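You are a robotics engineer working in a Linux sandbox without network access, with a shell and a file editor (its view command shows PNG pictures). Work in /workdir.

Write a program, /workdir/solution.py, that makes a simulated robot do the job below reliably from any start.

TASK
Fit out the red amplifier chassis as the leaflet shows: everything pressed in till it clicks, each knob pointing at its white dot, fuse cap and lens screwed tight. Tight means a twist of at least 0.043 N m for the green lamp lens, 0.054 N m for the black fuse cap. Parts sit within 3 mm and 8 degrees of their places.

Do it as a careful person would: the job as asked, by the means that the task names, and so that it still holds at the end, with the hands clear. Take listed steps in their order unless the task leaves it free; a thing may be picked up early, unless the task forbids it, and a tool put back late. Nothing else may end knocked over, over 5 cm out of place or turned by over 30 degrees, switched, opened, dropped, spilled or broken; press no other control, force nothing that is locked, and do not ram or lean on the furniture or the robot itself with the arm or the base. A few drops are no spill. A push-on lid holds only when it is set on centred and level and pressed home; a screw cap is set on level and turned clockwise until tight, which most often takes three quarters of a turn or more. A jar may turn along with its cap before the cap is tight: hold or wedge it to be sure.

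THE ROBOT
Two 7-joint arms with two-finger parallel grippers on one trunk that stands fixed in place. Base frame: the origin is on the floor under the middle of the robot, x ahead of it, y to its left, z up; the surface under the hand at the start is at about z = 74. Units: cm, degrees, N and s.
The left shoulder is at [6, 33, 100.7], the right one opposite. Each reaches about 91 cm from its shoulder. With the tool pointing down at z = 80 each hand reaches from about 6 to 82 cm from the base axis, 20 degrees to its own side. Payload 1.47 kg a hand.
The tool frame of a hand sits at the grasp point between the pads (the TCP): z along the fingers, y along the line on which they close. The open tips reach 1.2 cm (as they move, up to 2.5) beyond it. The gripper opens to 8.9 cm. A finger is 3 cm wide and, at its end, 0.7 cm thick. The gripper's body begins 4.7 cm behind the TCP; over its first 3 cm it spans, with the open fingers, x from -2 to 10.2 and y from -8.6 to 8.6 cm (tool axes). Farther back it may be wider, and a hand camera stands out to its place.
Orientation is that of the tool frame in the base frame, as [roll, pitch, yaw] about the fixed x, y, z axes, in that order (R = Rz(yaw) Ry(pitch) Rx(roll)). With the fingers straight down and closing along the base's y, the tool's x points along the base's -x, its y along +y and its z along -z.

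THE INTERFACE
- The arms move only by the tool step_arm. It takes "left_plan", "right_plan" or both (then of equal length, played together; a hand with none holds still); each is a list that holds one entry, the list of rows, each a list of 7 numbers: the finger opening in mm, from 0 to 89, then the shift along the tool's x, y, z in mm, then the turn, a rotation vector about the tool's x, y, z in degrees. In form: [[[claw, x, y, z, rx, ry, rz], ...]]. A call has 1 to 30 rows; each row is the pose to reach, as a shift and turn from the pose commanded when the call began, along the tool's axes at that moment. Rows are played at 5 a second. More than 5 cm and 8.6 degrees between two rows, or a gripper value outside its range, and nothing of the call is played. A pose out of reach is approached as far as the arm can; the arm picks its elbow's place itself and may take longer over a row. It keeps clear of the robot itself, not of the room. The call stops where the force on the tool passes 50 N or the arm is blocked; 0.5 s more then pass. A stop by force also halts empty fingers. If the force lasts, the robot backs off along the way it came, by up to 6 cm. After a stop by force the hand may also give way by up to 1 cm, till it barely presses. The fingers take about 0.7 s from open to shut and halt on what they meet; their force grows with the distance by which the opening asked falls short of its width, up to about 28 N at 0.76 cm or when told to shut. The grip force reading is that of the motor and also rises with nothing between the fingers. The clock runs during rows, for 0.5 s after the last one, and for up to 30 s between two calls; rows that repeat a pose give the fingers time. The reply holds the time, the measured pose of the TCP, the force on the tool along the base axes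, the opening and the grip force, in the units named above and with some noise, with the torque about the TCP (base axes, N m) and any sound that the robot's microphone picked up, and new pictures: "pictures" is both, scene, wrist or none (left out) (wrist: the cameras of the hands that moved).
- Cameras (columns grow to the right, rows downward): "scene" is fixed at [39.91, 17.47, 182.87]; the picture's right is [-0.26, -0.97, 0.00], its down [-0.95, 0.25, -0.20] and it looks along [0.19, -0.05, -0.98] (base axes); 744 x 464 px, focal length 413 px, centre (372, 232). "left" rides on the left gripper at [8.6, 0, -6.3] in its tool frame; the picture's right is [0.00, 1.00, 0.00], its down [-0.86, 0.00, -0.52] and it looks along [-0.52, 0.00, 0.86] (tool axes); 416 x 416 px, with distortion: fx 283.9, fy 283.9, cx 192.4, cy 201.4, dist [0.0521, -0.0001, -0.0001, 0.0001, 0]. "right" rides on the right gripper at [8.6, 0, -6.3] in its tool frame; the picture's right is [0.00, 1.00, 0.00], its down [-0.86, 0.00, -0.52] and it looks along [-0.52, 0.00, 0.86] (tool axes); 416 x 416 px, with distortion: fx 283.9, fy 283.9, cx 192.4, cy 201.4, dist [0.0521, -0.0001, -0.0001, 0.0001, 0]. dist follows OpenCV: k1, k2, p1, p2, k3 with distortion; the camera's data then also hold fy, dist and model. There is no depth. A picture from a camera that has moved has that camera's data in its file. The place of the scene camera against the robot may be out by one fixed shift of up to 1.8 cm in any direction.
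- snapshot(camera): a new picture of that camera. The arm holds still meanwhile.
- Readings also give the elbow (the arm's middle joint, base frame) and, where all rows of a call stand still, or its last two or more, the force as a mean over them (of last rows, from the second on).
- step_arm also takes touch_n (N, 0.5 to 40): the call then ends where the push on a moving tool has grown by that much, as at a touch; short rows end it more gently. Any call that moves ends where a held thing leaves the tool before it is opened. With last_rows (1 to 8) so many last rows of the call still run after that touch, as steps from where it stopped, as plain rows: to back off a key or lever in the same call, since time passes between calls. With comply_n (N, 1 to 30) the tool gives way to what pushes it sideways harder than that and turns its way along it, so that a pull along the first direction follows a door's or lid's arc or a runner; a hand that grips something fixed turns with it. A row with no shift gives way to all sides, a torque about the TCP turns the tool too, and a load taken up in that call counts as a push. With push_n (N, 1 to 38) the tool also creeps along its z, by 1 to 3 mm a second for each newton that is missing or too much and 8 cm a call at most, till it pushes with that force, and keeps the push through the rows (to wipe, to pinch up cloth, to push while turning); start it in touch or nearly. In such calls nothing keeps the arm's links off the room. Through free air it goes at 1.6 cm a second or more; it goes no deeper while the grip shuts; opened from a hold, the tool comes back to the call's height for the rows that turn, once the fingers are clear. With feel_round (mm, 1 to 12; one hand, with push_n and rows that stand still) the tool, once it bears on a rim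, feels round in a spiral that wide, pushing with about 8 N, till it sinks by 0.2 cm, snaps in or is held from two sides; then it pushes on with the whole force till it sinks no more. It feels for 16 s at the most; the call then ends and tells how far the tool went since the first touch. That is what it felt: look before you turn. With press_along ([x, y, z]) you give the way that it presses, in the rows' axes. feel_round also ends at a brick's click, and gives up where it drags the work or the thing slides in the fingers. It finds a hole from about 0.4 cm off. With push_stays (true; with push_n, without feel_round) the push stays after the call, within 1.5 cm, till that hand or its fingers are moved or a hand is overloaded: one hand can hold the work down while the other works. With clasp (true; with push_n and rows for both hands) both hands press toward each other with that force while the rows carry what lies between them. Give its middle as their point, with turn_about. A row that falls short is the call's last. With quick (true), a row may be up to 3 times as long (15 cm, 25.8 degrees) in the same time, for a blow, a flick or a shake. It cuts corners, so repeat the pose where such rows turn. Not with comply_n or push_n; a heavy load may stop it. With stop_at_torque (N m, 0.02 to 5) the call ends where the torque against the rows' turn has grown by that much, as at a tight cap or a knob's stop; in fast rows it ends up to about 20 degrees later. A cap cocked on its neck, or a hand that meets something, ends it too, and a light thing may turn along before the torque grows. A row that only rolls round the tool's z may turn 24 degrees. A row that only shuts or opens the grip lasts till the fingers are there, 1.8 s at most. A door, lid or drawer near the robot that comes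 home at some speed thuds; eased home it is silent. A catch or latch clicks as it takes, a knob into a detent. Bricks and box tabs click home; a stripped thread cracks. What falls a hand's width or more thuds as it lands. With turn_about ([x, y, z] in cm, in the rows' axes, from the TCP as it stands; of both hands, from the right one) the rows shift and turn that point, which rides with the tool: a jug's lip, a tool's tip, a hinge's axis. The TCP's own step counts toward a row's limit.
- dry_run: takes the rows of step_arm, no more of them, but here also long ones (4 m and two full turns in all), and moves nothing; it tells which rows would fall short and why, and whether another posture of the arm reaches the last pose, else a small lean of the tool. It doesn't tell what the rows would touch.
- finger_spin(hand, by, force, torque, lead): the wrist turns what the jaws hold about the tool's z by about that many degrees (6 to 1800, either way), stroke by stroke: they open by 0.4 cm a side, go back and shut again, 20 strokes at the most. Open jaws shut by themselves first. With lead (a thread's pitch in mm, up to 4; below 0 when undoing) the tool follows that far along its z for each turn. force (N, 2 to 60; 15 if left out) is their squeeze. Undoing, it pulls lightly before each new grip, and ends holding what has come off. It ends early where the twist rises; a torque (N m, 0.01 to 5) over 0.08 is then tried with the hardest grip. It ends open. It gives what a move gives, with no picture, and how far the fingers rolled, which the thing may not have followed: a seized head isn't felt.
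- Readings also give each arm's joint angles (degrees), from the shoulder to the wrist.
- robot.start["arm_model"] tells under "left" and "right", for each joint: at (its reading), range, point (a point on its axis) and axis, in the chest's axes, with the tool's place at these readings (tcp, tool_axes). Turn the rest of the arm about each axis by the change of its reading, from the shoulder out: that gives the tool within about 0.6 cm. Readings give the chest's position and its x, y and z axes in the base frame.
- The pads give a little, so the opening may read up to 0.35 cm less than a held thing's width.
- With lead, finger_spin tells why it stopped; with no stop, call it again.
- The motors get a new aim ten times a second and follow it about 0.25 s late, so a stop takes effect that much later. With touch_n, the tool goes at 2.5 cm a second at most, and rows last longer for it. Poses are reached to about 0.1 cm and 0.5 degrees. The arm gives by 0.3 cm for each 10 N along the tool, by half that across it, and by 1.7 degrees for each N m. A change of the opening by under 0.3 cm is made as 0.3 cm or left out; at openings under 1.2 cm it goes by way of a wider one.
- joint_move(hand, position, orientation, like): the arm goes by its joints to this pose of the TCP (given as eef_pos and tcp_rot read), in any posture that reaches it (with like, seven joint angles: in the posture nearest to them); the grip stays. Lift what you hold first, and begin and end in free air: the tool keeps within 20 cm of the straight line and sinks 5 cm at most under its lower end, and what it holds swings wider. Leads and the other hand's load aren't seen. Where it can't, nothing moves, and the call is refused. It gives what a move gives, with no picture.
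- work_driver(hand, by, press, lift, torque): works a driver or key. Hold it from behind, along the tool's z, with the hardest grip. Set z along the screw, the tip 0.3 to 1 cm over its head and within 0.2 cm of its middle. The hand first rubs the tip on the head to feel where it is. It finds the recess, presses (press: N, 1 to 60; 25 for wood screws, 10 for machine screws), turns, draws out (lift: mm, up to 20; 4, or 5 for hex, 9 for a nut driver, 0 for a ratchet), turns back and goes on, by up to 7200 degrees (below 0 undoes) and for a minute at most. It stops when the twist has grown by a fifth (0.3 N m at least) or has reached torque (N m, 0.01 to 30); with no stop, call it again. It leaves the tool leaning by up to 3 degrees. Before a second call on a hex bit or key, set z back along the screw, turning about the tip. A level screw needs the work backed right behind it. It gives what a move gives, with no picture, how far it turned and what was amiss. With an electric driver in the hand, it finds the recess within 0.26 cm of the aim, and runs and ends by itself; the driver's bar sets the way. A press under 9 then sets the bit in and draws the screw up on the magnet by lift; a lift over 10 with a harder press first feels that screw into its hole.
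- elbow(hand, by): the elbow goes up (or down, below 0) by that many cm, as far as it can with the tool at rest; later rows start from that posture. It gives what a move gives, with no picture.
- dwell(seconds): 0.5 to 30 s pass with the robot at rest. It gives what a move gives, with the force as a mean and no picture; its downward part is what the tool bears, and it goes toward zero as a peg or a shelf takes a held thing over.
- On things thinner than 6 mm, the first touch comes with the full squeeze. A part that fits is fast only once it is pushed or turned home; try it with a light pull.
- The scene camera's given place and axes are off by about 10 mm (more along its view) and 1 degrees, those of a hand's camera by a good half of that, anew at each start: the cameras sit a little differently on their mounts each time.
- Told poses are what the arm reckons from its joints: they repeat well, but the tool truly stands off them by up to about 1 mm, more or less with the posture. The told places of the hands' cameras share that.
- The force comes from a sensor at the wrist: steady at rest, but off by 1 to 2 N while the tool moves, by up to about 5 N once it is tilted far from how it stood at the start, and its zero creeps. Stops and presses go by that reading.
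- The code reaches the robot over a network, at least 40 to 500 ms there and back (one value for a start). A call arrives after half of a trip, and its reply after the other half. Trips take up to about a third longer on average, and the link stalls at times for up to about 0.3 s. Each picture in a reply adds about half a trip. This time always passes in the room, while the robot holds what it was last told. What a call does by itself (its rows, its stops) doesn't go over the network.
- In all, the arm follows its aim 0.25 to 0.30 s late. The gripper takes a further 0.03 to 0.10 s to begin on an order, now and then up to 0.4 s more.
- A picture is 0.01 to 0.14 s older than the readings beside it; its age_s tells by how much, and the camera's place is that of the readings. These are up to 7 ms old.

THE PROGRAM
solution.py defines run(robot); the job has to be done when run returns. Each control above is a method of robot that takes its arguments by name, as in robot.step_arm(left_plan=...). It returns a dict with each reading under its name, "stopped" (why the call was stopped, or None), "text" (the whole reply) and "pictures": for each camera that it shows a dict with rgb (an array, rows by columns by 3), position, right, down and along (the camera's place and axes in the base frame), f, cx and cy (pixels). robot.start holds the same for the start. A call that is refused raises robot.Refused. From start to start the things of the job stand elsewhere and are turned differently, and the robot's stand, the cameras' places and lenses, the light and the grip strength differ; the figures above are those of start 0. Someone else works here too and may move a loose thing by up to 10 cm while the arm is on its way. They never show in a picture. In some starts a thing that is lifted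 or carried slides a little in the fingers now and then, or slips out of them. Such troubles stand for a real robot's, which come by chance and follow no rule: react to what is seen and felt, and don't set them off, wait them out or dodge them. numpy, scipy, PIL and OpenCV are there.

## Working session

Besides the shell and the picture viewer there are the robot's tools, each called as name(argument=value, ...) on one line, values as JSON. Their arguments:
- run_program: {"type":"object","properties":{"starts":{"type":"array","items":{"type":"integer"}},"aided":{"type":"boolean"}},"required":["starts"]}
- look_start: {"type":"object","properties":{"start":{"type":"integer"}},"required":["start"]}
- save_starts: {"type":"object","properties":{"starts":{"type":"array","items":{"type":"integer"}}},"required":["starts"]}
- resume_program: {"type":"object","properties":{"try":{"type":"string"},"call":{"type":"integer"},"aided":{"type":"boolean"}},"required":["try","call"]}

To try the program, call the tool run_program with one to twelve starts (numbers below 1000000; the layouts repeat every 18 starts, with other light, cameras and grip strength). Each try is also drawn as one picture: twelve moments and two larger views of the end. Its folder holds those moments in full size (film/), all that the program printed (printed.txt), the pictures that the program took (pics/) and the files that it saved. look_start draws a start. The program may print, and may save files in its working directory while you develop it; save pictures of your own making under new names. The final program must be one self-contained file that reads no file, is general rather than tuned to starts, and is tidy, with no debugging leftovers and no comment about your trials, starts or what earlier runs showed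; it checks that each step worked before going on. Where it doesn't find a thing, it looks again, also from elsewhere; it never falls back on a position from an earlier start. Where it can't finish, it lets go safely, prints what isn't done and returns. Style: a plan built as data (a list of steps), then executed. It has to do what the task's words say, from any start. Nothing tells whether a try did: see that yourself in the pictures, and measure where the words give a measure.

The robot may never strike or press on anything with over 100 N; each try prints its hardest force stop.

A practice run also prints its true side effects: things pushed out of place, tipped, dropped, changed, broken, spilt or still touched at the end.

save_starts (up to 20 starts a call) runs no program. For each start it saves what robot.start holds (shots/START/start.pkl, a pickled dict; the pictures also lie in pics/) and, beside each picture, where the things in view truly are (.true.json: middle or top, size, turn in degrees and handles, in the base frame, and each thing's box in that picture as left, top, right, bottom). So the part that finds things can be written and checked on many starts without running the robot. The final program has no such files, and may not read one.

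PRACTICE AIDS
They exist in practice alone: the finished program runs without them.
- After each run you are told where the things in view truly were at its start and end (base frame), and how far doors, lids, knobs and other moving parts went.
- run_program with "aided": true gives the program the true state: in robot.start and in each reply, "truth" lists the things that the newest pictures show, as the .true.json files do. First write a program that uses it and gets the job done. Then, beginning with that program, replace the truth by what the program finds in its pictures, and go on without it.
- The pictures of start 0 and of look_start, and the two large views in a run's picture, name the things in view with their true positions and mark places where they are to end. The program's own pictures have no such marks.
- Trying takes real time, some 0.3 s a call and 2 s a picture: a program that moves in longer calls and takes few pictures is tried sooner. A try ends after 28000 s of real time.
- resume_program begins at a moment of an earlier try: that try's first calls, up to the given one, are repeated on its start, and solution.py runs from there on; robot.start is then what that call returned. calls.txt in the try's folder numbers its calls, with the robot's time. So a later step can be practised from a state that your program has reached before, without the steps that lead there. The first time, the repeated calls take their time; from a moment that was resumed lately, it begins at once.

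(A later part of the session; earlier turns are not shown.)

```bash
cd /workdir && cat src/e_plan.py
```

```text
# ---------------------------------------------------------------- planning grasps

@dataclass(eq=False)
class Grasp:
    tool: np.ndarray        # in the part's frame
    width: float            # between the pads
    cost: float = 0.0
    firm: bool = True       # fit to stand the part up or to press it home


@dataclass
class Goal:
    """Frames of which a part is to take one: from rise above, and with room to be turned clockwise by sweep."""
    frames: list
    rise: float
    sweep: int = 0
    prices: object = 0.0
    place: str = "bench"


@dataclass
class Visit:
    """From the posture q, the tool comes straight down to the pose tool, with the part at frame."""
    frame: np.ndarray
    tool: np.ndarray
    goal: Goal
    gap: float              # of the open fingers
    q: np.ndarray


@dataclass
class Move:
    hand: Hand
    part: Part
    grasp: Grasp
    pick: Visit
    put: Visit


PICK_PLAYS, PUT_PLAYS = (1.5, 0.8), (1.0,)     # by how much the fingers open wider than the part
GYRATION = 15.0         # how far from its middle the chassis rubs on the bench, on average


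def upright_grasps(kind):
    """Grasps of a standing part; the fingers lean toward its x, or along a knob's blade."""
    out = []
    for n, low in enumerate(kind.lows):
        for lean in (0, 8, 12, 15, 18, 22, 26, 30, 40, 50, 60):
            axes = pointing(0, lean)
            corner = np.array([np.interp(lean, (0, 15, 45, 90), (-1.5, -0.55 if kind in (LENS, CAP) else -1.0, 0, 1.0)), 0, low])
            centre = corner + 1.5 * axes[:, 0] - tip_reach(kind.width) * axes[:, 2]
            for roll in (0, 180):
                for yaw in (90, -90) if kind is KNOB else (0,):
                    tool = pose(-0.4 * Y * (kind is KNOB), turn(Z, yaw)) @ pose(centre, pointing(0, lean, roll))
                    out.append(Grasp(tool, kind.width, (lean / 40) ** 2 + 0.5 * n + roll / 400))
    return out


def lying_grasp(kind, middle, depth, lean, roll):
    """A grasp across a lying part, whose x points down, with the pads' lowest corner by depth under its axis."""
    axes, tip = pointing(0, lean), tip_reach(kind.width)
    centre = max(depth, 0.2) * X - 1.5 * np.sign(axes[0, 0]) * axes[:, 0] - tip * axes[:, 2]
    heights = np.linspace(-6, 6, 241)
    x, _, z = ((np.outer(heights, Z) - centre) @ axes).T
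    on_pad = (np.abs(x) < 1.5) & (np.abs(z - tip + PAD_LENGTH / 2) < PAD_LENGTH / 2)
    return pose(centre + (min(depth - 0.2, 0), 0, middle - heights[on_pad].mean()), pointing(0, lean, roll))


def lying_grasps(kind):
    """Grasps of a lying part: deep ones across it; for tight places shallow ones, ones at an end and from end to end."""
    out = []
    height, slope = kind.rest
    spare = min(0.25, kind.width / 4)
    for n, middle in enumerate(kind.middles):
        deepest = height + middle * np.sin(np.radians(slope)) - spare
        for depth in [deepest] + [d for d in (0.75, 0.3, -0.15) if d < deepest - 0.25 and (d > 0 or height > 1.5)]:
            for lean in (30, 38, 45, 52, 58, 64, 72, 90, 105, 120, 135) if depth > 0 else (90,):
                cost = abs(lean - 45) / 40 + 0.5 * n + 2 * (deepest - depth) + 2 * (depth < 0)
                out += [Grasp(lying_grasp(kind, middle, depth, lean, roll), kind.width, cost, depth >= min(deepest, 0.7))
                        for roll in (0, 180)]
    depths = height - spare, min(0.45, height - spare)
    barrel = [z for z, radius in kind.outline if abs(2 * radius - kind.width) < 0.1]
    for depth, middle, roll in lattice(depths, (barrel[0] - 0.3, barrel[-1] + 0.3) if len(barrel) > 1 else (), (0, 180)):
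        if all(radius < kind.width / 2 + 0.05 for z, radius in kind.outline if abs(z - middle) < 1.8):
            centre = (depth - tip_reach(kind.width), 0, middle)
            out.append(Grasp(pose(centre, pointing(0, 90, roll)), kind.width, 3.5 - depth, False))
    for depth, aside, roll in lattice(depths, (0, -0.9, 0.9) if kind.length < 7.5 else (), (0, 180)):
        centre = (depth - tip_reach(kind.length), aside, kind.length / 2)
        out.append(Grasp(pose(centre, np.c_[Y, Z, X] @ turn(Z, roll)), kind.length, 4 + abs(aside) - depth, False))
    return out


def trailing(chassis, place, way, length):
    """The frames that the chassis slides through, cm by cm, as this place on it is pulled this way."""
    frames = [chassis]
    for _ in range(length):
        lever = frames[-1][:3, :3] @ (*place, 0)
        spin = np.degrees(np.cross(lever, way)[2] / (GYRATION ** 2 + lever @ lever))
        frames.append(nudged(frames[-1], (*way[:2], spin), (*place, 0))[0])
    return np.array(frames[1:])


class Planner:
    def __init__(self, hand, world):
        self.hand, self.world = hand, world

    def outward(self, place):
        return heading(place - self.hand.arm.shoulder)

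    def alike(self, kind, frame, rise, **more):
        """The goal of all frames that stand for this pose of a part."""
        z = frame[:3, 2]
        if kind is KNOB:
            return Goal([frame], rise, **more)
        if abs(z[2]) > 0.8:
            yaws = self.outward(frame[:3, 3]) + np.arange(0, 360, 5 if more.get("sweep") else 15)
            return Goal([along(frame[:3, 3], z) @ pose(R=turn(Z, yaw)) for yaw in yaws], rise, **more)
        x, tilts = unit(z * z[2] - Z), np.array([0, -8, 8, -16, 16, -25, 25, -33, 33, -42, 42])
        frames = [pose(frame[:3, 3], np.c_[x, np.cross(z, x), z] @ turn(Z, tilt)) for tilt in tilts]
        return Goal(frames, rise, prices=np.abs(tilts) / 15, **more)

    def options(self, kind, grasps, goal, solids, plays):
        """For each grasp, the goal's frames where the hand has room: (cost, frame, opening), best first."""
        count = len(goal.frames)
        frames, holds = np.tile(goal.frames, (len(grasps), 1, 1)), np.repeat([g.tool for g in grasps], count, 0)
        tools, widths = frames @ holds, np.repeat([g.width for g in grasps], count)
        cost, gaps = np.full(len(tools), np.inf), np.zeros(len(tools))
        for width in set(widths):
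            for n, play in enumerate(plays):
                opening = min(max(width, kind.girth) + play, 8.9)
                stations = [(opening, lift, 0) for lift in np.r_[0, 0.7, 1.5:goal.rise:1.5, goal.rise]] + [(width, 0, 0)]
                stations += [(opening, 0, angle) for angle in range(10, goal.sweep + 1, 10)]
                fine = np.flatnonzero(self.hand.arm.within_reach(tools) & (widths == width) & np.isinf(cost))
                for gap, lift, angle in stations:
                    spheres = hand_spheres(gap)
                    spheres[:BODY, 3] -= 0.2
                    at = pose(lift * Z) @ frames[fine] @ pose(R=turn(Z, -angle)) @ holds[fine]
                    fine = fine[solids.clearance(carried(at, spheres), spheres[:, 3]) > 0.25]
                cost[fine], gaps[fine] = 0.6 * n, opening
        for tool in self.world.failed:
            difference = np.abs(tools - tool)[:, :3]
            cost[(difference[..., :3].max((1, 2)) < 0.2) & (difference[..., 3].max(1) < 2.5)] += 20
        out = unit((frames[:, :3, 3] - self.hand.arm.shoulder) * (1, 1, 0))
        x, _, z = (out[:, None] @ tools[:, :3, :3])[:, 0].T
        cost += 0.5 * (1 - x) + 1.5 * (np.hypot(*tools[:, :2, 2].T) - z)
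        cost, gaps = cost.reshape(-1, count) + goal.prices, gaps.reshape(-1, count)
        return [[(c[k], goal.frames[k], g[k]) for k in np.argsort(c) if np.isfinite(c[k])] for c, g in zip(cost, gaps)]

    def visit(self, grasp, options, goal, solids):
        for _, frame, gap in options[:4] + options[4::len(options) // 5 + 1]:
            tool = frame @ grasp.tool
            poses = [shifted(tool, h * Z) for h in np.linspace(goal.rise, -0.4, int(goal.rise / 2) + 2)]
            poses += [frame @ pose(R=turn(Z, -angle)) @ grasp.tool for angle in range(10, goal.sweep + 1, 10)]
            q = self.hand.posture(poses, solids, gap)
            if q is not None:
                return Visit(frame, tool, goal, gap, q)
        return None

    def put(self, kind, grasp, goal, solids):
        return goal.frames and self.visit(grasp, self.options(kind, [grasp], goal, solids, PUT_PLAYS)[0], goal, solids)

    def grasps(self, kind, standing):
        """The grasps that keep the gripper's body off the part."""
        own = Part(kind, np.eye(4)).solids()
        grasps = upright_grasps(kind) if standing else lying_grasps(kind)
        bodies = np.array([apply(g.tool, hand_spheres(g.width)[BODY:, :3]) for g in grasps])
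        return [g for g, room in zip(grasps, own.clearance(bodies, hand_spheres(2)[BODY:, 3])) if room > 0.1]

    def transfer(self, part, goal, without=()):
        """The move that brings the part to one of the goal's frames, or None."""
        if not goal.frames:
            return None
        kind, solids = part.kind, self.world.solids((part, *without))
        source = self.alike(kind, part.frame, 6.0 if part.stands else 5.0)
        grasps = [g for g in self.grasps(kind, part.stands) if g.firm or goal.frames[0][2, 2] < 0.8]
        picks = {g: found for g, found in zip(grasps, self.options(kind, grasps, source, solids, PICK_PLAYS)) if found}
        grasps = sorted(picks, key=lambda g: g.cost + picks[g][0][0])
        for batch in (grasps[n:n + 24] for n in range(0, len(grasps), 24)):
            puts = {g: found for g, found in zip(batch, self.options(kind, batch, goal, solids, PUT_PLAYS)) if found}
            for grasp in sorted(puts, key=lambda g: g.cost + picks[g][0][0] + puts[g][0][0]):
                pick = self.visit(grasp, picks[grasp], source, solids)
                put = pick and self.visit(grasp, puts[grasp], goal, solids)
                if put:
                    return Move(self.hand, part, grasp, pick, put)
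        return None

    def seats(self, step):
        """The goals that stand for the step's seat; for a screwed part, one for each length of stroke."""
        return [self.alike(step.kind, self.world.seat(step), step.travel + 2.5, sweep=sweep, place="seat")
                for sweep in ((60, 40, 30, 20) if step.way == "screw" else (0,))]

    def grip_again(self, step):
        """A grasp of the part that stands in the step's seat, and the way down to it."""
        solids, grasps = self.world.solids([self.world.placed[step]]), self.grasps(step.kind, True)
        for goal in self.seats(step):
            goal.rise = 6.0
            found = {g: o for g, o in zip(grasps, self.options(step.kind, grasps, goal, solids, PUT_PLAYS)) if o}
            for grasp in sorted(found, key=lambda g: g.cost + found[g][0][0]):
                visit = self.visit(grasp, found[grasp], goal, solids)
                if visit:
                    return grasp, visit
        raise Trouble(f"the hand has no way to the {step.name}")

    def free_places(self, part, upright, away_from=None):
        """A goal of roomy places for a part: in the rack or on the bench top, where it is easily taken up again."""
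        kind, world, shoulder = part.kind, self.world, self.hand.arm.shoulder
        solids = sum((p.solids() for p in world.parts if p is not part), world.bare_chassis())
        if upright and kind.holes:
            holes = np.array([hole for other in KINDS if other.pins == kind.pins for hole in world.holes(other)])
            distances = np.linalg.norm((holes[:, :3, 3] - (away_from or part).middle)[:, :2], axis=1)
            holes = holes[has_room(kind, holes, solids, -0.3) & (distances > (8 if away_from else 1))]
            return Goal([frame for hole in holes for frame in self.alike(kind, hole, 0).frames], 6.0, place="rack")
        places = apply(world.bench, lattice(np.arange(-7.5, 30, 1.5), np.arange(-8, 52, 1.5), [0]))
        places = places[np.linalg.norm((places - shoulder)[:, :2], axis=1) < (70 if upright else 77)]
        places = places[np.linalg.norm((places - (away_from or part).middle)[:, :2], axis=1) > (12 if away_from else 2)]
        solids += Solids(world.room().boxes[1:]) + world.reserved
        frames, prices = [], []
        for yaw in range(-180, 180, 30):
            rests = np.array([pose(p, turn(Z, self.outward(p) + yaw + 90)) if upright else lying(kind, p, self.outward(p) + yaw + 180)
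                              for p in places])
            room = solids.clearance(carried(rests, kind.spheres), kind.spheres[:, 3])
            price = np.where(room > 0.8, 4 - room + np.abs(np.linalg.norm((places - shoulder)[:, :2], axis=1) - 56) / 20, np.inf)
            if not upright:
                spheres, open_to = hand_spheres(kind.girth + 1.2), []
                for lean in (38, 58, 90):
                    tools = rests @ lying_grasp(kind, kind.middles[0], 0.5, lean, 0)
                    open_to.append(self.hand.arm.within_reach(tools, 2.5) & (solids.clearance(carried(tools, spheres), spheres[:, 3]) > 0.3))
                price += np.select([open_to[0] & open_to[1], open_to[0] | open_to[1], open_to[2]], [0, 1.5, 5], np.inf)
            for before in world.left.get(part, ()):
                price[np.abs(rests - before).max((1, 2)) < 0.8] = np.inf
            price += abs(np.sin(np.radians(yaw))) if kind is KNOB else 0 if upright else abs(yaw) / 25
            for _ in range(10):
                best = np.argmin(price)
                if np.isfinite(price[best]):
                    frames.append(rests[best])
                    prices.append(price[best])
                    price[np.linalg.norm(places - places[best], axis=1) < 2.5] = np.inf
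        return Goal(frames, 6.0 if upright else 5.0, prices=np.array(prices))

    def way_on(self, part, without=()):
        """A move that stands the part up, or else lays it where it is easier to take."""
        upright = self.free_places(part, True)
        move = self.transfer(part, upright, without)
        return move or (not part.stands and self.transfer(part, self.free_places(part, False), without))

    def next_move(self, step):
        """A move that seats a part for this step, else one that prepares for that."""
        parts = sorted(self.world.loose(step.kind), key=lambda part: not part.stands)
        if not parts:
            raise Trouble(f"no {step.kind.name} is to be found")
        move = self.first_move((self.transfer(part, goal) for goal in self.seats(step) for part in parts),
                               map(self.way_on, parts), map(self.make_room, parts), map(self.slide, parts),
                               map(self.fetch, parts), self.tidying())
        if move is None:
            raise Trouble(f"the hand has no way to the {step.kind.name}")
        return move

    @staticmethod
    def first_move(*choices):
        return next((move for moves in choices for move in moves if move), None)

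    def fetch(self, part):
        """A move by which the other hand brings a part to where this one can take it."""
        return Planner(self.hand.other, self.world).transfer(part, self.free_places(part, part.stands))

    def tidying(self):
        """Moves that stand lying parts up, which makes room on the bench."""
        return (self.transfer(part, self.free_places(part, True)) for part in self.world.loose() if not part.stands)

    def make_room(self, part):
        """A move that takes away a neighbour which hinders the part."""
        gaps = {other: other.solids().clearance(carried(part.frame[None], part.kind.spheres), part.kind.spheres[:, 3])[0]
                for other in self.world.loose() if other is not part}
        near = [other for other in sorted(gaps, key=gaps.get) if gaps[other] < 3.9]
        if not self.way_on(part, near):
            return None
        near.sort(key=lambda other: not self.way_on(part, [other]))
        return self.first_move(self.transfer(other, self.free_places(other, other.stands, part)) for other in near)

    def slide(self, part):
        """A move that draws a hemmed-in part into the open, under the tips of the fingers."""
        kind, solids = part.kind, self.world.solids([part])
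        if part.stands and kind is not KNOB:
            return None
        frame, gap = self.alike(kind, part.frame, 0).frames[0], kind.width / 2
        hand, around = hand_spheres(gap), Solids(solids.boxes[1:], solids.cylinders)
        ways = np.array([level(angle) for angle in range(0, 360, 20)])
        paths = np.array([[shifted(frame, d * way) for d in np.linspace(0, 3.5, 8)] for way in ways])
        room = around.clearance(carried(paths.reshape(-1, 4, 4), kind.spheres), kind.spheres[:, 3]).reshape(len(ways), -1)
        for k, roll in lattice(np.argsort(-room[:, -1]), (0, 180)).astype(int):
            if part.stands:
                hold = pose((0, 0, kind.length + tip_reach(gap)), pointing(90, 0, roll))
            else:
                hold = pose((-0.87 * kind.width / 2 - tip_reach(gap), 0, kind.middles[0]), pointing(0, 90, roll))
            tools, end = paths[k] @ hold, apply(inverse(self.world.bench), paths[k, -1, :3, 3])
            if (room[k].min() > min(room[k, 0] - 0.05, 0.3) and room[k, -1] > room[k, 0] + 0.5 and end[0] > -7
                    and solids.clearance(carried(tools, hand), hand[:, 3]).min() > 0):
                q = self.hand.posture([shifted(tools[0], 3 * Z), *tools[::2], tools[-1], shifted(tools[-1], 3 * Z)], solids, gap)
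                if q is not None:
                    goal = Goal([], 3.0, place="slide")
                    ends = (Visit(paths[k, n], tools[n], goal, gap, q) for n in (0, -1))
                    return Move(self.hand, part, Grasp(hold, gap), *ends)
        return None

    def clearing_move(self):
        """A move that takes a part out of the chassis's way, or None where that is free."""
        world = self.world
        gaps = {part: world.reserved.clearance(carried(part.frame[None], part.kind.spheres), part.kind.spheres[:, 3])[0]
                for part in world.loose() if not (part.stands and part.kind.holes)}
        near = [part for part in sorted(gaps, key=gaps.get) if gaps[part] < (0.7 if part.stands else 3.5)]
        move = self.first_move(map(self.way_on, near), map(self.make_room, near), map(self.slide, near))
        if move is None and any(gaps[part] < 0.5 for part in near):
            raise Trouble("a part lies in the chassis's way")
        return move

    def seatable(self, step, chassis):
        """Whether the step can be done, with all earlier ones done, where the chassis stands at this frame."""
        world = World(self.world.bench, chassis)
        world.parts = [Part(earlier.kind, world.seat(earlier), True) for earlier in PLAN[:PLAN.index(step)]]
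        goal, solids, grasps = Planner(self.hand, world).seats(step)[-1], world.solids(), self.grasps(step.kind, True)
        options = self.options(step.kind, grasps, goal, solids, PUT_PLAYS)
        return any(found and self.visit(grasp, found, goal, solids) for grasp, found in zip(grasps, options))

    def reach_limits(self):
        """For each step, the distance from the shoulder that its seat may have; None where all are near enough."""
        limits, needs = [], []
        for step in PLAN:
            way = (self.hand.arm.shoulder - self.world.seat(step)[:3, 3]) * (1, 1, 0)
            nearer = (d for d in np.r_[-0.15, 0.6:15] if self.seatable(step, shifted(self.world.chassis, d * unit(way))))
            needs.append(next(nearer, 15))
            limits.append(np.linalg.norm(way) - (needs[-1] + 0.8 if needs[-1] > 0 else -2))
        log('needs', np.array(needs))  #L
        return np.array(limits) if max(needs) > 0 else None

    def pulls(self, limits):
        """Pulls at the transformers that bring the seats within their limits: (handle, frames of the chassis)."""
        world, shoulder = self.world, self.hand.arm.shoulder
        outline = np.r_[lattice(np.linspace(-22, 22, 23), (-10, 10), [1]), lattice((-22, 22), np.linspace(-10, 10, 11), [1])]
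        seats, fixed = np.array([step.seat for step in PLAN]), Solids(world.room().boxes[1:4])

        def cost(pulls):
            end = pulls[-1][1][-1] if pulls else world.chassis
            beyond = np.linalg.norm((apply(end, seats) - shoulder)[:, :2], axis=1) - limits
            return np.maximum(beyond, 0).sum() + sum(0.4 + 0.03 * len(frames) for _, frames in pulls)

        plans = [[]]
        for _ in range(3):
            for plan in list(plans):
                start = plan[-1][1][-1] if plan else world.chassis
                for handle in HANDLES:
                    place, across, _ = handle
                    if np.linalg.norm((apply(start, (*place, 0)) - shoulder)[:2]) > 76:
                        continue
                    for side, slant in lattice((0, 180), (-24, -12, 0, 12, 24)):
                        frames = trailing(start, place, start[:3, :3] @ level(across + side + slant), 9)
                        count = np.cumprod(fixed.clearance(carried(frames, outline), np.zeros(len(outline))) > 0.6).sum()
                        plans += [plan + [(handle, frames[:n])] for n in range(1, count + 1)]
            plans = sorted(plans, key=cost)[:12]
        return plans[0]

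    def handle_grip(self, handle):
        """A way down to a grip across a transformer, or None."""
        (place, across, width), chassis, solids = handle, self.world.chassis, self.world.solids()
        gap = min(width + 3, 8.9)
        spheres = hand_spheres(gap)
        outward = 90 * round((self.outward(apply(chassis, (*place, 0))) - heading(chassis[:3, 0])) / 90)
        for lean, roll in lattice((0, 7, 14, 20), (90, -90)):
            axes = chassis[:3, :3] @ pointing(outward, lean, roll + across - outward)
            lowest = (carried(pose(R=axes)[None], spheres)[0, :, 2] - spheres[:, 3]).min() - tip_reach(width) + tip_reach(gap)
            tool = pose(apply(chassis, (*place, DECK + 0.7 - lowest)), axes)
            q = self.hand.posture([shifted(tool, h * Z) for h in (7, 3.5, 0)], solids, gap)
            if q is not None and solids.clearance(carried(tool[None], spheres), spheres[:, 3])[0] > -0.3:
                return Visit(chassis, tool, Goal([], 7.0), gap, q)
        return None
```

```bash
cd /workdir && cat src/i_job.py src/x_log.py; cat src/e12.py; cat w9.py
```

```text
# ---------------------------------------------------------------- the job

# How high over its seat a part may bear and still count as entered, for each way of fitting.
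MOUTH = {"press": 2.0, "cover": 3.5, "drop": 0.85, "screw": 0.6}


class Job:
    def __init__(self, robot):
        readings = dict(robot.start)
        self.hand, spare = (Hand(robot, side, readings) for side in HANDS)
        self.hand.other, spare.other = spare, self.hand
        self.eyes = Eyes(self.hand)
        self.mishaps = (Trouble, robot.Refused)
        self.world = self.planner = None
        self.done = set()
        self.part = self.grasp = None       # what the hand holds, and how
        self.zero = None                    # the wrench on the tool just before it came down

    def use(self, hand):
        """Goes on with this hand, and sends the other one to its rest."""
        if hand is not self.hand:
            self.hand.swing(self.hand.rest, *self.eyes.unsurveyed())
            self.hand = hand

    def draw_near(self):
        """Pulls the chassis nearer where some of its seats are out of reach."""
        world, planner = self.world, self.planner
        for _ in range(7):
            limits = planner.reach_limits()
            pulls = [] if limits is None else planner.pulls(limits)
            if not pulls:
                break
            world.reserved = Solids([box(*CHASSIS, frame) for _, frames in pulls for frame in frames])
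            self.handle(planner.clearing_move)
            self.pull(*pulls[0])
        world.reserved = Solids()

    def pull(self, handle, frames):
        """Slides the chassis through these frames, as far as it follows the hand."""
        hand, world = self.hand, self.world
        grip = self.planner.handle_grip(handle)
        if grip is None:
            raise Trouble("the chassis cannot be gripped")
        hand.grip(grip.gap)
        hand.swing(grip.q, world.solids())
        zero = hand.wrench(1)
        if hand.approach(grip.tool, 0.5, 5) > 0.5 or abs(hand.grip(0) - handle[2] - 0.3) > 1.0:
            raise Trouble("the fingers missed the transformer")
        note(hand, f'handle {handle} {len(frames)} {(frames[-1] - world.chassis)[:2, 3]}')  #L
        hold, width = inverse(world.chassis) @ hand.pose, hand.gap
        way = [between(a, b, share) for a, b in zip([world.chassis, *frames], frames) for share in (0.5, 1)]
        steps = [b @ inverse(a) for a, b in zip([world.chassis, *way], way)]
        for step in steps[:1] + steps:
            hand.haul(step, zero)
            note(hand, f'pulled')  #L
            if np.linalg.norm(hand.force(zero)) > 43 or abs(hand.gap - width) > 0.6:
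                break
        hand.ease(zero)
        moved = hand.pose @ inverse(hold)
        world.move_chassis(pose((*moved[:2, 3], world.chassis[2, 3]), turn(Z, heading(moved[:3, 0]))))
        hand.grip(grip.gap)
        hand.shift(grip.goal.rise * Z, 1.0)
        self.eyes.locate_chassis(moved=True)
        log('  now', world.chassis[:2, 3], heading(world.chassis[:3, 0]).round(1), 'wanted', frames[-1][:2, 3], heading(frames[-1][:3, 0]).round(1))  #L

    @property
    def held_frame(self):
        return self.hand.pose @ inverse(self.grasp.tool)

    def height(self, put):
        """How high the held part stands over its place."""
        return self.held_frame[2, 3] - put.frame[2, 3]

    def holds(self):
        return self.hand.laden and abs(self.hand.gap - self.grasp.width) < 0.35

    def check_hold(self):
        if not self.holds():
            raise Trouble(f"the {self.part.kind.name} slipped from the fingers")

    def close_on(self, part, grasp, tool, rise):
        """Comes down round a part and grips it."""
        hand = self.hand
        hand.move(shifted(tool, rise * Z))
        if hand.approach(shifted(tool, 1.5 * Z), 0.5, 5) > 0.3 or hand.approach(tool, 0.25, 5) > 0.3:
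            raise Trouble(f"the fingers met something beside the {part.kind.name}")
        hand.grip(grasp.width - 1)
        note(hand, f'grip short')  #L
        sag = inverse(tool) @ hand.pose
        self.grasp = Grasp(grasp.tool @ pose(sag[:3, 3] * (1, 0, 1)), grasp.width)
        if not self.holds():
            raise Trouble(f"the {part.kind.name} is not between the pads")
        self.part = part
        self.world.parts.remove(part)
        hand.load = np.c_[apply(inverse(self.grasp.tool), part.kind.spheres[:, :3]), part.kind.spheres[:, 3]]

    def take(self, move, scans):
        """Picks the part up, after a last look at it."""
        hand, part, pick = self.hand, move.part, move.pick
        hand.grip(pick.gap)
        hand.swing(pick.q, self.world.solids())
        planned = part.frame
        if hand is self.eyes.hand and not self.eyes.still_there(part, scans):
            self.eyes.examine(part)
            if apart(part.frame, planned)[0] > 0.5:
                raise Trouble(f"the {part.kind.name} has been moved")
            hand.swing(pick.q, self.world.solids())
        tool = part.frame @ inverse(planned) @ pick.tool
        self.close_on(part, move.grasp, tool, pick.goal.rise)
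        hand.shift(2 * Z, 0.6)
        hand.move(shifted(tool, pick.goal.rise * Z), 1.2)
        self.check_hold()

    def take_again(self, step):
        """Grips the part that stands in the step's seat but is not fast yet."""
        grasp, put = self.planner.grip_again(step)
        log('== again', step.name, round(np.degrees(np.arccos(min(1, -grasp.tool[2, 2])))), put.goal.sweep or '')  #L
        self.hand.grip(put.gap)
        self.hand.swing(put.q, self.world.solids())
        self.zero, self.hand.clicked = self.hand.wrench(1), False
        self.close_on(self.world.placed[step], grasp, put.tool, put.goal.rise)
        del self.world.placed[step]
        return put

    def lower(self, put, travel):
        """Brings the held part down on its place until it bears; tells how high over that it then is."""
        hand, tool = self.hand, put.frame @ self.grasp.tool
        hand.clicked = False
        hand.swing(put.q, self.world.solids())
        hand.move(shifted(tool, put.goal.rise * Z))
        self.zero = hand.wrench(1)
        self.eyes.picture(); log('  held', held(self))  #L
        self.check_hold()
        if hand.approach(shifted(tool, (travel + 0.6) * Z), 0.3, 4) < 0.2:
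            hand.approach(shifted(tool, -0.5 * Z), 0.15, 3)
        self.check_hold()
        note(hand, f'touch {self.held_frame[:3, 3] - put.frame[:3, 3]}')  #L
        return self.height(put)

    def feel_in(self, put):
        self.hand.feel_in(9, 0.45)
        note(self.hand, f'feel {self.held_frame[:3, 3] - put.frame[:3, 3]}')  #L
        return self.height(put)

    def push(self, put, force):
        """Presses the held part down with up to this force, and with half of it while it is still on a rim."""
        hand, centre = self.hand, (self.hand.pose[:3, 3] + (put.frame @ self.grasp.tool)[:3, 3]) / 2
        for _ in range(22):
            height = self.height(put)
            if hand.clicked or not -0.7 < height < 2 or hand.force(self.zero)[2] > force * (0.5 if height > 0.6 else 1):
                break
            hand.bear_down(self.zero, centre)
            note(hand, f'push {self.held_frame[:3, 3] - put.frame[:3, 3]}')  #L
        return self.height(put)

    def release(self, put, step=None):
        """Lets the held part go, in the step's seat if there is one, and lifts the hand off it."""
        hand, part = self.hand, self.part
        hand.ease(self.zero)
        hand.grip(put.gap)
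        part.frame, part.fitted = put.frame, step is not None
        self.world.parts.append(part)
        if step:
            self.world.placed[step] = part
        self.part, hand.load = None, np.zeros((0, 4))
        hand.shift(2 * Z, 0.7)
        hand.shift((put.goal.rise - 2) * Z, 1.5)

    def set_down(self, put):
        """Puts the held part on the bench top or into the rack."""
        sinks = self.part.kind.pins if put.goal.place == "rack" else 0.0
        height = self.lower(put, sinks)
        for _ in range(2):
            if sinks and height > 0.45:
                self.feel_in(put)
                height = self.push(put, 14)
        if height > (0.45 if sinks else 1.0 if put.frame[2, 2] > 0.8 else 2.2):
            self.world.failed.append(put.tool)
            raise Trouble(f"the {self.part.kind.name} does not come down on its place")
        self.release(put)

    def slide(self, move):
        """Draws a part over the bench top under the finger tips."""
        hand, pick = self.hand, move.pick
        hand.grip(pick.gap)
        hand.swing(pick.q, self.world.solids())
        hand.move(shifted(pick.tool, pick.goal.rise * Z))
        if not 0.1 < hand.approach(shifted(pick.tool, -0.6 * Z), 0.15, 3) < 1.1:
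            raise Trouble(f"the fingers missed the {move.part.kind.name}")
        note(hand, f'slide {(hand.pose - pick.tool)[:3, 3]}')  #L
        hand.shift((move.put.tool - pick.tool)[:3, 3], 0.2, push_n=6)
        note(hand, f'slid {(hand.pose - move.put.tool)[:3, 3]}')  #L
        hand.shift(pick.goal.rise * Z, 0.5)
        move.part.frame = move.put.frame

    def handle(self, next_move):
        """Makes the moves that next_move gives, until there is none or one to a seat: there it ends holding the part."""
        examined = {}
        for _ in range(24):
            move = next_move()
            if move is None:
                return None
            if move.part not in examined:
                examined[move.part] = self.eyes.examine(move.part)
                continue
            log('==', move.part.kind.name, move.part.middle, 's' if move.part.stands else 'l', gtag(move), '->', move.put.goal.place, move.put.frame[:3, 3], move.put.goal.sweep or '')  #L
            scans = examined.pop(move.part)
            self.world.left.setdefault(move.part, []).append(move.part.frame)
            if move.put.goal.place == "slide":
                self.slide(move)
                continue
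            self.use(move.hand)
            self.take(move, scans)
            if move.put.goal.place == "seat":
                return move.put
            self.set_down(move.put)
            self.use(self.eyes.hand)
        raise Trouble("no good grasp is to be had")

    def enter(self, step, put):
        """Brings the held part into the mouth of its seat."""
        height = self.lower(put, step.travel)
        if step.way in ("drop", "screw") and height > MOUTH[step.way] - 0.08:
            height = self.feel_in(put)
        if height > MOUTH[step.way]:
            raise Trouble(f"the {step.name} does not go into its place")

    def press(self, step, put):
        for attempt in range(4):
            if attempt:
                self.hand.ease(self.zero)
                self.feel_in(put)
            self.push(put, 34)
            if self.hand.clicked:
                return
        raise Trouble(f"the {step.name} does not click home")

    def cover(self, step, put):
        self.push(put, 34)
        if not self.hand.clicked:
            raise Trouble(f"the {step.name} does not click home")

    def drop(self, step, put):
        """Nothing is left to do: the part falls home when the fingers open."""

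    def screw(self, step, put):
        hand, part, axis = self.hand, self.part, put.frame[:3, 3]
        home, resisted = put.frame @ self.grasp.tool, False
        while part.turned < 2000:
            start = hand.pose
            if resisted and self.twist(step, axis, put.goal.sweep):
                break
            resisted = not resisted and not hand.turn_down(axis, put.goal.sweep, stop_at_torque=0.08)
            part.turned += max(apart(start, hand.pose)[1], 5)
            if resisted: note(hand, f'stop {part.turned:.0f}')  #L
            hand.grip(put.gap)
            hand.move(home)
            hand.move(home)
            self.zero = hand.wrench() if resisted else self.zero
            hand.grip(step.kind.width - 1)
            self.check_hold()
        log('  turned', round(part.turned))  #L
        if not 250 < part.turned < 2000:
            raise Trouble(f"the {step.name} does not run on its thread")

    def twist(self, step, axis, sweep):
        """Turns the gripped part on by little steps; True once it takes clearly more than the step's torque."""
        hand = self.hand
        for _ in range(sweep // 2):
            hand.turn_down(axis, 2)
            force, torque = (hand.wrench() - self.zero) @ hand.pose[:3, :3].T
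            twist = torque[2] + np.cross(hand.pose[:3, 3] - axis, force)[2] / 100
            log('    twist', round(twist, 3))  #L
            if twist > step.torque + 0.07:
                return True
        return False

    def fit(self, step):
        world, planner = self.world, self.planner
        self.eyes.locate_chassis()
        if not world.placed or not planner.seatable(step, world.chassis):
            self.draw_near()
        again = step in world.placed
        put = self.take_again(step) if again else self.handle(lambda: planner.next_move(step))
        entered = again
        try:
            if not again:
                self.enter(step, put)
                entered = True
            getattr(self, step.way)(step, put)
        except Trouble:
            if self.holds():
                world.failed.append(put.tool)
            if entered and step.way != "press":
                self.release(put, step)
            raise
        self.release(put, step)
        self.done.add(step)
        self.hand.shunned.clear()
        if not self.verify([step]):
            raise Trouble(f"the {step.name} does not sit in its place")
        log('  RESULT', step.name, result(self, world.placed[step]))  #L

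    def verify(self, steps):
        """Looks at the parts of these steps where none covers them; a step whose part is not in its seat is due again."""
        placed = self.world.placed
        covered = {earlier for earlier in steps for later in placed
                   if later.seat[:2] == earlier.seat[:2] and PLAN.index(later) > PLAN.index(earlier)}
        lost = [step for step in steps if step in placed and step not in covered and not self.eyes.inspect(step)]
        for step in lost:
            log('  LOST', step.name)  #L
            self.world.parts.remove(placed.pop(step))
            self.done.discard(step)
        return not lost

    def let_go(self):
        """Empties the hand safely and lifts it clear."""
        hand = self.hand
        hand.wrench(1)
        if not (self.part and hand.laden):
            self.part, hand.load = None, np.zeros((0, 4))
            hand.grip(hand.gap + 0.8)
        hand.shift(8 * Z, 1.0)
        if self.part and hand.laden:
            kind, solids, planner = self.part.kind, self.world.solids(), Planner(hand, self.world)
            self.grasp = Grasp(self.grasp.tool, hand.gap)
            goals = (planner.free_places(self.part, upright) for upright in (False, True) if upright or kind.rest)
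            put = next(filter(None, (planner.put(kind, self.grasp, goal, solids) for goal in goals)), None)
            if put is None:
                raise Trouble(f"no place to put the {kind.name} down")
            self.set_down(put)
        self.part, hand.load = None, np.zeros((0, 4))
        hand.climb(self.eyes.unsurveyed())
        hand.grip(8.9)
        self.use(self.eyes.hand)

    def work(self):
        """Does the steps of the plan in their order; after a mishap it tidies up, looks at everything and goes on."""
        self.hand.grip(8.9)
        spare = self.hand.other
        spare.go([pose((22, -30, 108), pointing(20))], UNSEEN)
        spare.rest, self.hand.rest = spare.joints, self.hand.posture([pose((36, 30, 110), pointing(0))], Solids())
        self.world = self.eyes.find_bench()
        self.planner = Planner(self.hand, self.world)
        mishaps, in_a_row = 0, 0
        while True:
            try:
                if in_a_row:
                    self.let_go()
                    self.eyes.locate_chassis()
                    self.verify(PLAN)
                if in_a_row or not self.world.parts:
                    self.eyes.survey()
                step = next((step for step in PLAN if step not in self.done), None)
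                if step:
                    self.fit(step)
                elif self.verify(PLAN):
                    return
                else:
                    raise Trouble("a part has come out again")
                in_a_row = 0
            except self.mishaps:
                import sys; mishap = sys.exc_info()[1]  #L
                log('TROUBLE', mishap); note(self.hand, 'then'); self.eyes.picture(); log('     ', f'#{len(PICS) - 1}')  #L
                mishaps, in_a_row = mishaps + 1, in_a_row + 1
                if mishaps > 15 or in_a_row > 4:
                    raise


def run(robot):
    job = Job(robot)
    try:
        job.work()
    except job.mishaps as mishap:
        print(f"Stopped: {mishap}. Not done: {', '.join(step.name for step in PLAN if step not in job.done)}.")
        if job.planner:
            with suppress(*job.mishaps):
                job.let_go()
    finally:  #L
        dump()  #L

import pickle, builtins, time, json
_LOG=open('log.txt','w'); PICS=[]; TRUTH=[[]]; T0=time.time()
def log(*a): builtins.print(*a,file=_LOG,flush=True)
np.set_printoptions(precision=2,suppress=True,linewidth=170)
def note(h,tag):
    st=h.readings; s=h.side
    log(' ',tag,'t',st['clock'],st[s+'_eef_pos'],'F',st[s+'_wrist_force'],'T',st[s+'_ft_torque'],'gap',st[s+'_finger_gap'],st[s+'_grasp_force'],(st['stopped'] or '').partition('): ')[2][:50])
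NAMES={'capacitor':CAPACITOR,'rectifier':RECTIFIER,'output':OUTPUT,'preamp':PREAMP,'shielding':CAN,'cartridge':FUSE,'lens':LENS,'fuse cap':CAP,'knob':KNOB}
def kindof(x): return next((v for n,v in NAMES.items() if n in x['name']),None)
def keep(eyes):
    h=eyes.hand; r=h.readings; t=r.get('truth') or []
    TRUTH[0]=t+[o for o in TRUTH[0] if not any(o['name']==x['name'] and (np.linalg.norm(np.subtract(o['centre'],x['centre']))<1 or 'chassis' in x['name']) for x in t)]
    p=dict(r['pictures'][h.side]); w=eyes.world; log(f'      #{len(PICS)}') if 0 else 0
    PICS.append(dict(pic={k:v for k,v in p.items() if k!='rgb'},truth=t,pose=h.pose,gap=h.gap,mount=eyes.mount,t=r['clock'],load=h.load,
                     world=w and (w.bench,w.chassis,[(KINDS.index(q.kind),q.frame,q.fitted) for q in w.parts]),png=cv2.imencode('.png',np.asarray(p['rgb']))[1]))
def near(kind,c):
    return min([x for x in TRUTH[0] if kindof(x) is kind],key=lambda x:np.linalg.norm(c-x['centre']),default=None)
def off(p):
    c=p.middle+(0.28*p.frame[:3,1] if p.kind is KNOB else 0); x=near(p.kind,c)
    return f"#{len(PICS)-1} err {c-x['centre'] if x else ''}"
def choff(w):
    x=next((x for x in TRUTH[0] if 'chassis' in x['name']),None)
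    return f"err {w.chassis[:2,3]-x['centre'][:2]} {wrap(heading(w.chassis[:3,0])-x['yaw']):.1f}" if x else ''
def held(job):
    p=Part(job.part.kind,job.held_frame); x=near(p.kind,p.middle); return off(p)+(f" tilt {x['tilt']}" if x else '')
def result(job,p):
    x=near(p.kind,p.middle); return off(p)+(f" tilt {x['tilt']} yaw {wrap(x['yaw']-heading(job.world.chassis[:3,0])):.0f}" if x else '')+f" real {time.time()-T0:.0f}s"
def dump(): pickle.dump(PICS,open('log.pkl','wb'))
def gtag(m):
    g=m.grasp; t=np.degrees(np.arcsin(m.pick.frame[2,1]))
    return ('E' if g.width!=m.part.kind.width else f"{np.degrees(np.arccos(min(1,-g.tool[2,2]))):.0f}"+('' if g.firm else 'w'))+(f't{t:.0f}' if abs(t)>3 else '')

def run(robot):
    job = Job(robot)
    try:
        if robot.start['clock'] > 1:
            fit = job.fit
            def once(step):
                if job.done: raise KeyError
                fit(step)
            job.fit = once
            with suppress(KeyError): job.work()
            return
        hand, eyes = job.hand, job.eyes
        hand.grip(8.9); spare = hand.other; spare.go([pose((22, -30, 108), pointing(20))], UNSEEN); spare.rest = spare.joints
        W = job.world = eyes.find_bench(); PL = job.planner = Planner(hand, W); eyes.survey()
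        rng = np.random.default_rng(int(abs(robot.start['left_eef_pos'][0]) * 1000))
        spots = []
        for part in W.loose(LENS) + W.loose(CAP) + W.loose(KNOB):
            try:
                scans = eyes.examine(part)
                goal = PL.free_places(part, True)
                keepers = [k for k, f in enumerate(goal.frames) if apply(inverse(W.bench), f[:3, 3])[0] > -4.6]
                goal.frames, goal.prices = [goal.frames[k] for k in keepers], goal.prices[keepers]
                move = PL.transfer(part, goal)
                if not move: continue
                job.take(move, scans); put = move.put
                hand.swing(put.q, W.solids())
                a = rng.uniform(0, 360); tilt = rng.uniform(35, 50); h = rng.uniform(2.5, 5)
                best = None
                for a in a + np.arange(0, 360, 30):
                    frame = pose(put.frame[:3, 3] + h * Z, turn(level(a), tilt) @ put.frame[:3, :3]); T = frame @ job.grasp.tool
                    way, fine = hand.arm.follow(hand.joints, [between(hand.pose, T, t) for t in np.linspace(0, 1, 8)])
                    if fine[0] and hand.clearance(way[0], W.solids(), 4.0).min() > 0.8: best = T; break
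                if best is not None: hand.move(best, 1.0)
                hand.grip(put.gap + 1); hand.shift(6 * Z, 1.5)
                part.frame = put.frame; W.parts.append(part); job.part, hand.load = None, np.zeros((0, 4))
                eyes.aim(part.middle, eyes.unsurveyed(), 27); eyes.picture()
                x = near(part.kind, part.middle); log('DROP', part.kind.name, round(h, 1), round(tilt), best is not None, part.middle, x, len(PICS) - 1)
                if x:
                    part.frame = pose((*x['centre'][:2], W.bench[2, 3]))
                    for roll in (-30, 30):
                        eyes.aim(np.array(x['centre']), eyes.unsurveyed(), 22, 10, 2 * roll, roll); eyes.picture()
            except job.mishaps as m:
                log('TROUBLE', m); job.let_go()
        log('SURVEY', len(PICS))
        for x, y in SURVEY:
            if eyes.aim(apply(W.bench, (x, y, 0)), eyes.unsurveyed(), 27, 0): eyes.picture()
    finally:
        dump()
from common import *
from scipy.optimize import minimize
def hull():
    rows=[]
    for z,r,slope in ((0.05,0.93,-40),(0.35,0.95,0),(0.75,0.9,12),(1.05,0.78,30)):
        rows+=[np.r_[r*level(a)+z*Z,np.cos(np.radians(slope))*level(a)+np.sin(np.radians(slope))*Z] for a in range(0,360,20)]
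    rows+=[np.r_[p,-Z] for p in ring(0.7,8)]
    B=np.c_[BLADE,np.zeros(6)]
    for a,b in zip(B,np.roll(B,-1,0)):
        n=unit(np.cross(b-a,Z)); count=int(np.linalg.norm(b-a)/0.4)+1
        for p in a+np.outer(np.arange(0.5,count)/count,b-a):
            rows+=[np.r_[p+1.62*Z,n],np.r_[p+2*Z,unit(n+Z)],np.r_[p-0.1*n+2*Z,Z]]
            if np.linalg.norm(p)>1.1: rows+=[np.r_[p+1.25*Z,unit(n-Z)],np.r_[p-0.1*n+1.25*Z,-Z]]
    return np.array(rows)
H=hull()
def cream(s):
    red,green,blue=np.moveaxis(blur(s.tone,0.7),2,0); light=(red+green+blue)/3
    c=np.maximum(ramp(red-blue,0.06,0.18),ramp(light,0.15,0.3))*ramp(red-green,0.22,0.14)*ramp(green-red,0.2,0.1)*ramp(light,-0.9,-0.6)
    s.sharp['cream']=packed(c); s.soft['cream']=blur(s.sharp['cream'],1.5); return s
def kl(frames,scans,rough=False):
    S=np.zeros((2,len(frames)))
    for s in scans:
        facing=(unit(s.camera[:3,3]-frames[:,:3,3])[:,None]@frames[:,:3,:3])[:,0]
        w=ramp(np.abs(facing@H[:,3:].T),0.45,0.15)
        (a,sa),(b,sb)=(s.marked('cream',frames,H[:,:3]+d*H[:,3:],rough) for d in (-0.15,0.2))
        w=w*sa*sb; S+=(w*(a-b)).sum(1),w.sum(1)
    return S[0]/(S[1]+3)
def scans(run,c):
    L=loadrun(run); out=[]
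    for i in range(len(L)-22,len(L)):
        e=L[i]; v=View(dict(e['pic'],rgb=cv2.imdecode(e['png'],1)),e['mount']); p=v.project(c[None])[0]; d=np.linalg.norm(c-v.camera[:3,3])
        if 30<p[0]<386 and 30<p[1]<235 and d<40 and i>=len(L)-15: out.append(cream(scanof(e)[0]))
    return out,L[-1]['world'][0][2,3]
def rest(slope,roll,yaw,c,floor):
    R=turn(Z,yaw)@turn(Y,90-slope)@turn(Z,roll); m=R@(0,0.27,1); return pose((c[0]-m[0],c[1]-m[1],floor-(H[:,:3]@R[2]).min()),R)
if __name__=='__main__':
  ims=[]
  for run in ('031_start72','031_start77','031_start86','031_start75'):
    L=loadrun(run)
    for x in alltruth(L[-15:]):
        if kindof(x) is not KNOB: continue
        c=np.array(x['centre']); S,fl=scans(run,c)
        if not S: continue
        res=[]
        for slope,roll in ((90,0),(-20,0),(-20,180),(-24,20),(-24,-20),(-24,160),(-24,200),(17,90),(25,65),(25,115),(-90,0)):
            F=np.array([rest(slope,roll,y,c,fl) for y in range(0,360,10)]); f=F[np.argmax(kl(F,S,True))]
            f,sc=settle(lambda F:kl(F,S),f,0.16,5,4,(0,0,1)); res.append((round(float(sc),2),slope,roll,f))
        res.sort(key=lambda r:-r[0]); f=res[0][3]
        print(run[-2:],len(S),x['tilt'],x['centre'][2],[r[:3] for r in res[:4]],'up',[r[0] for r in res if r[1]==90],(apply(f,(0,.27,1))-c),'old',round(polish(KNOB,[r[3] for r in res if r[1]==90][0],S)[1],2))
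        s=S[0]; p=s.project(c[None])[0]; im=np.exp(s.logs)-12; im=np.r_[cv2.getRectSubPix(im.astype(np.float32),(56,56),tuple(p))]; im=cv2.resize(im,None,fx=3,fy=3); cr=cv2.resize(cv2.getRectSubPix(s.sharp['cream'],(56,56),tuple(p)),None,fx=3,fy=3); cr=np.dstack([cr]*3).astype(np.float32).copy()
        for q in (s.project(apply(f,H[:,:3]))-p+28)*3: cv2.circle(cr,tuple(int(a) for a in q),1,(255,0,0),-1)
        ims+=[np.clip(im,0,255).astype(np.uint8),cr.astype(np.uint8)]
  mont(ims,8,'/workdir/pics/m.png',1)
```

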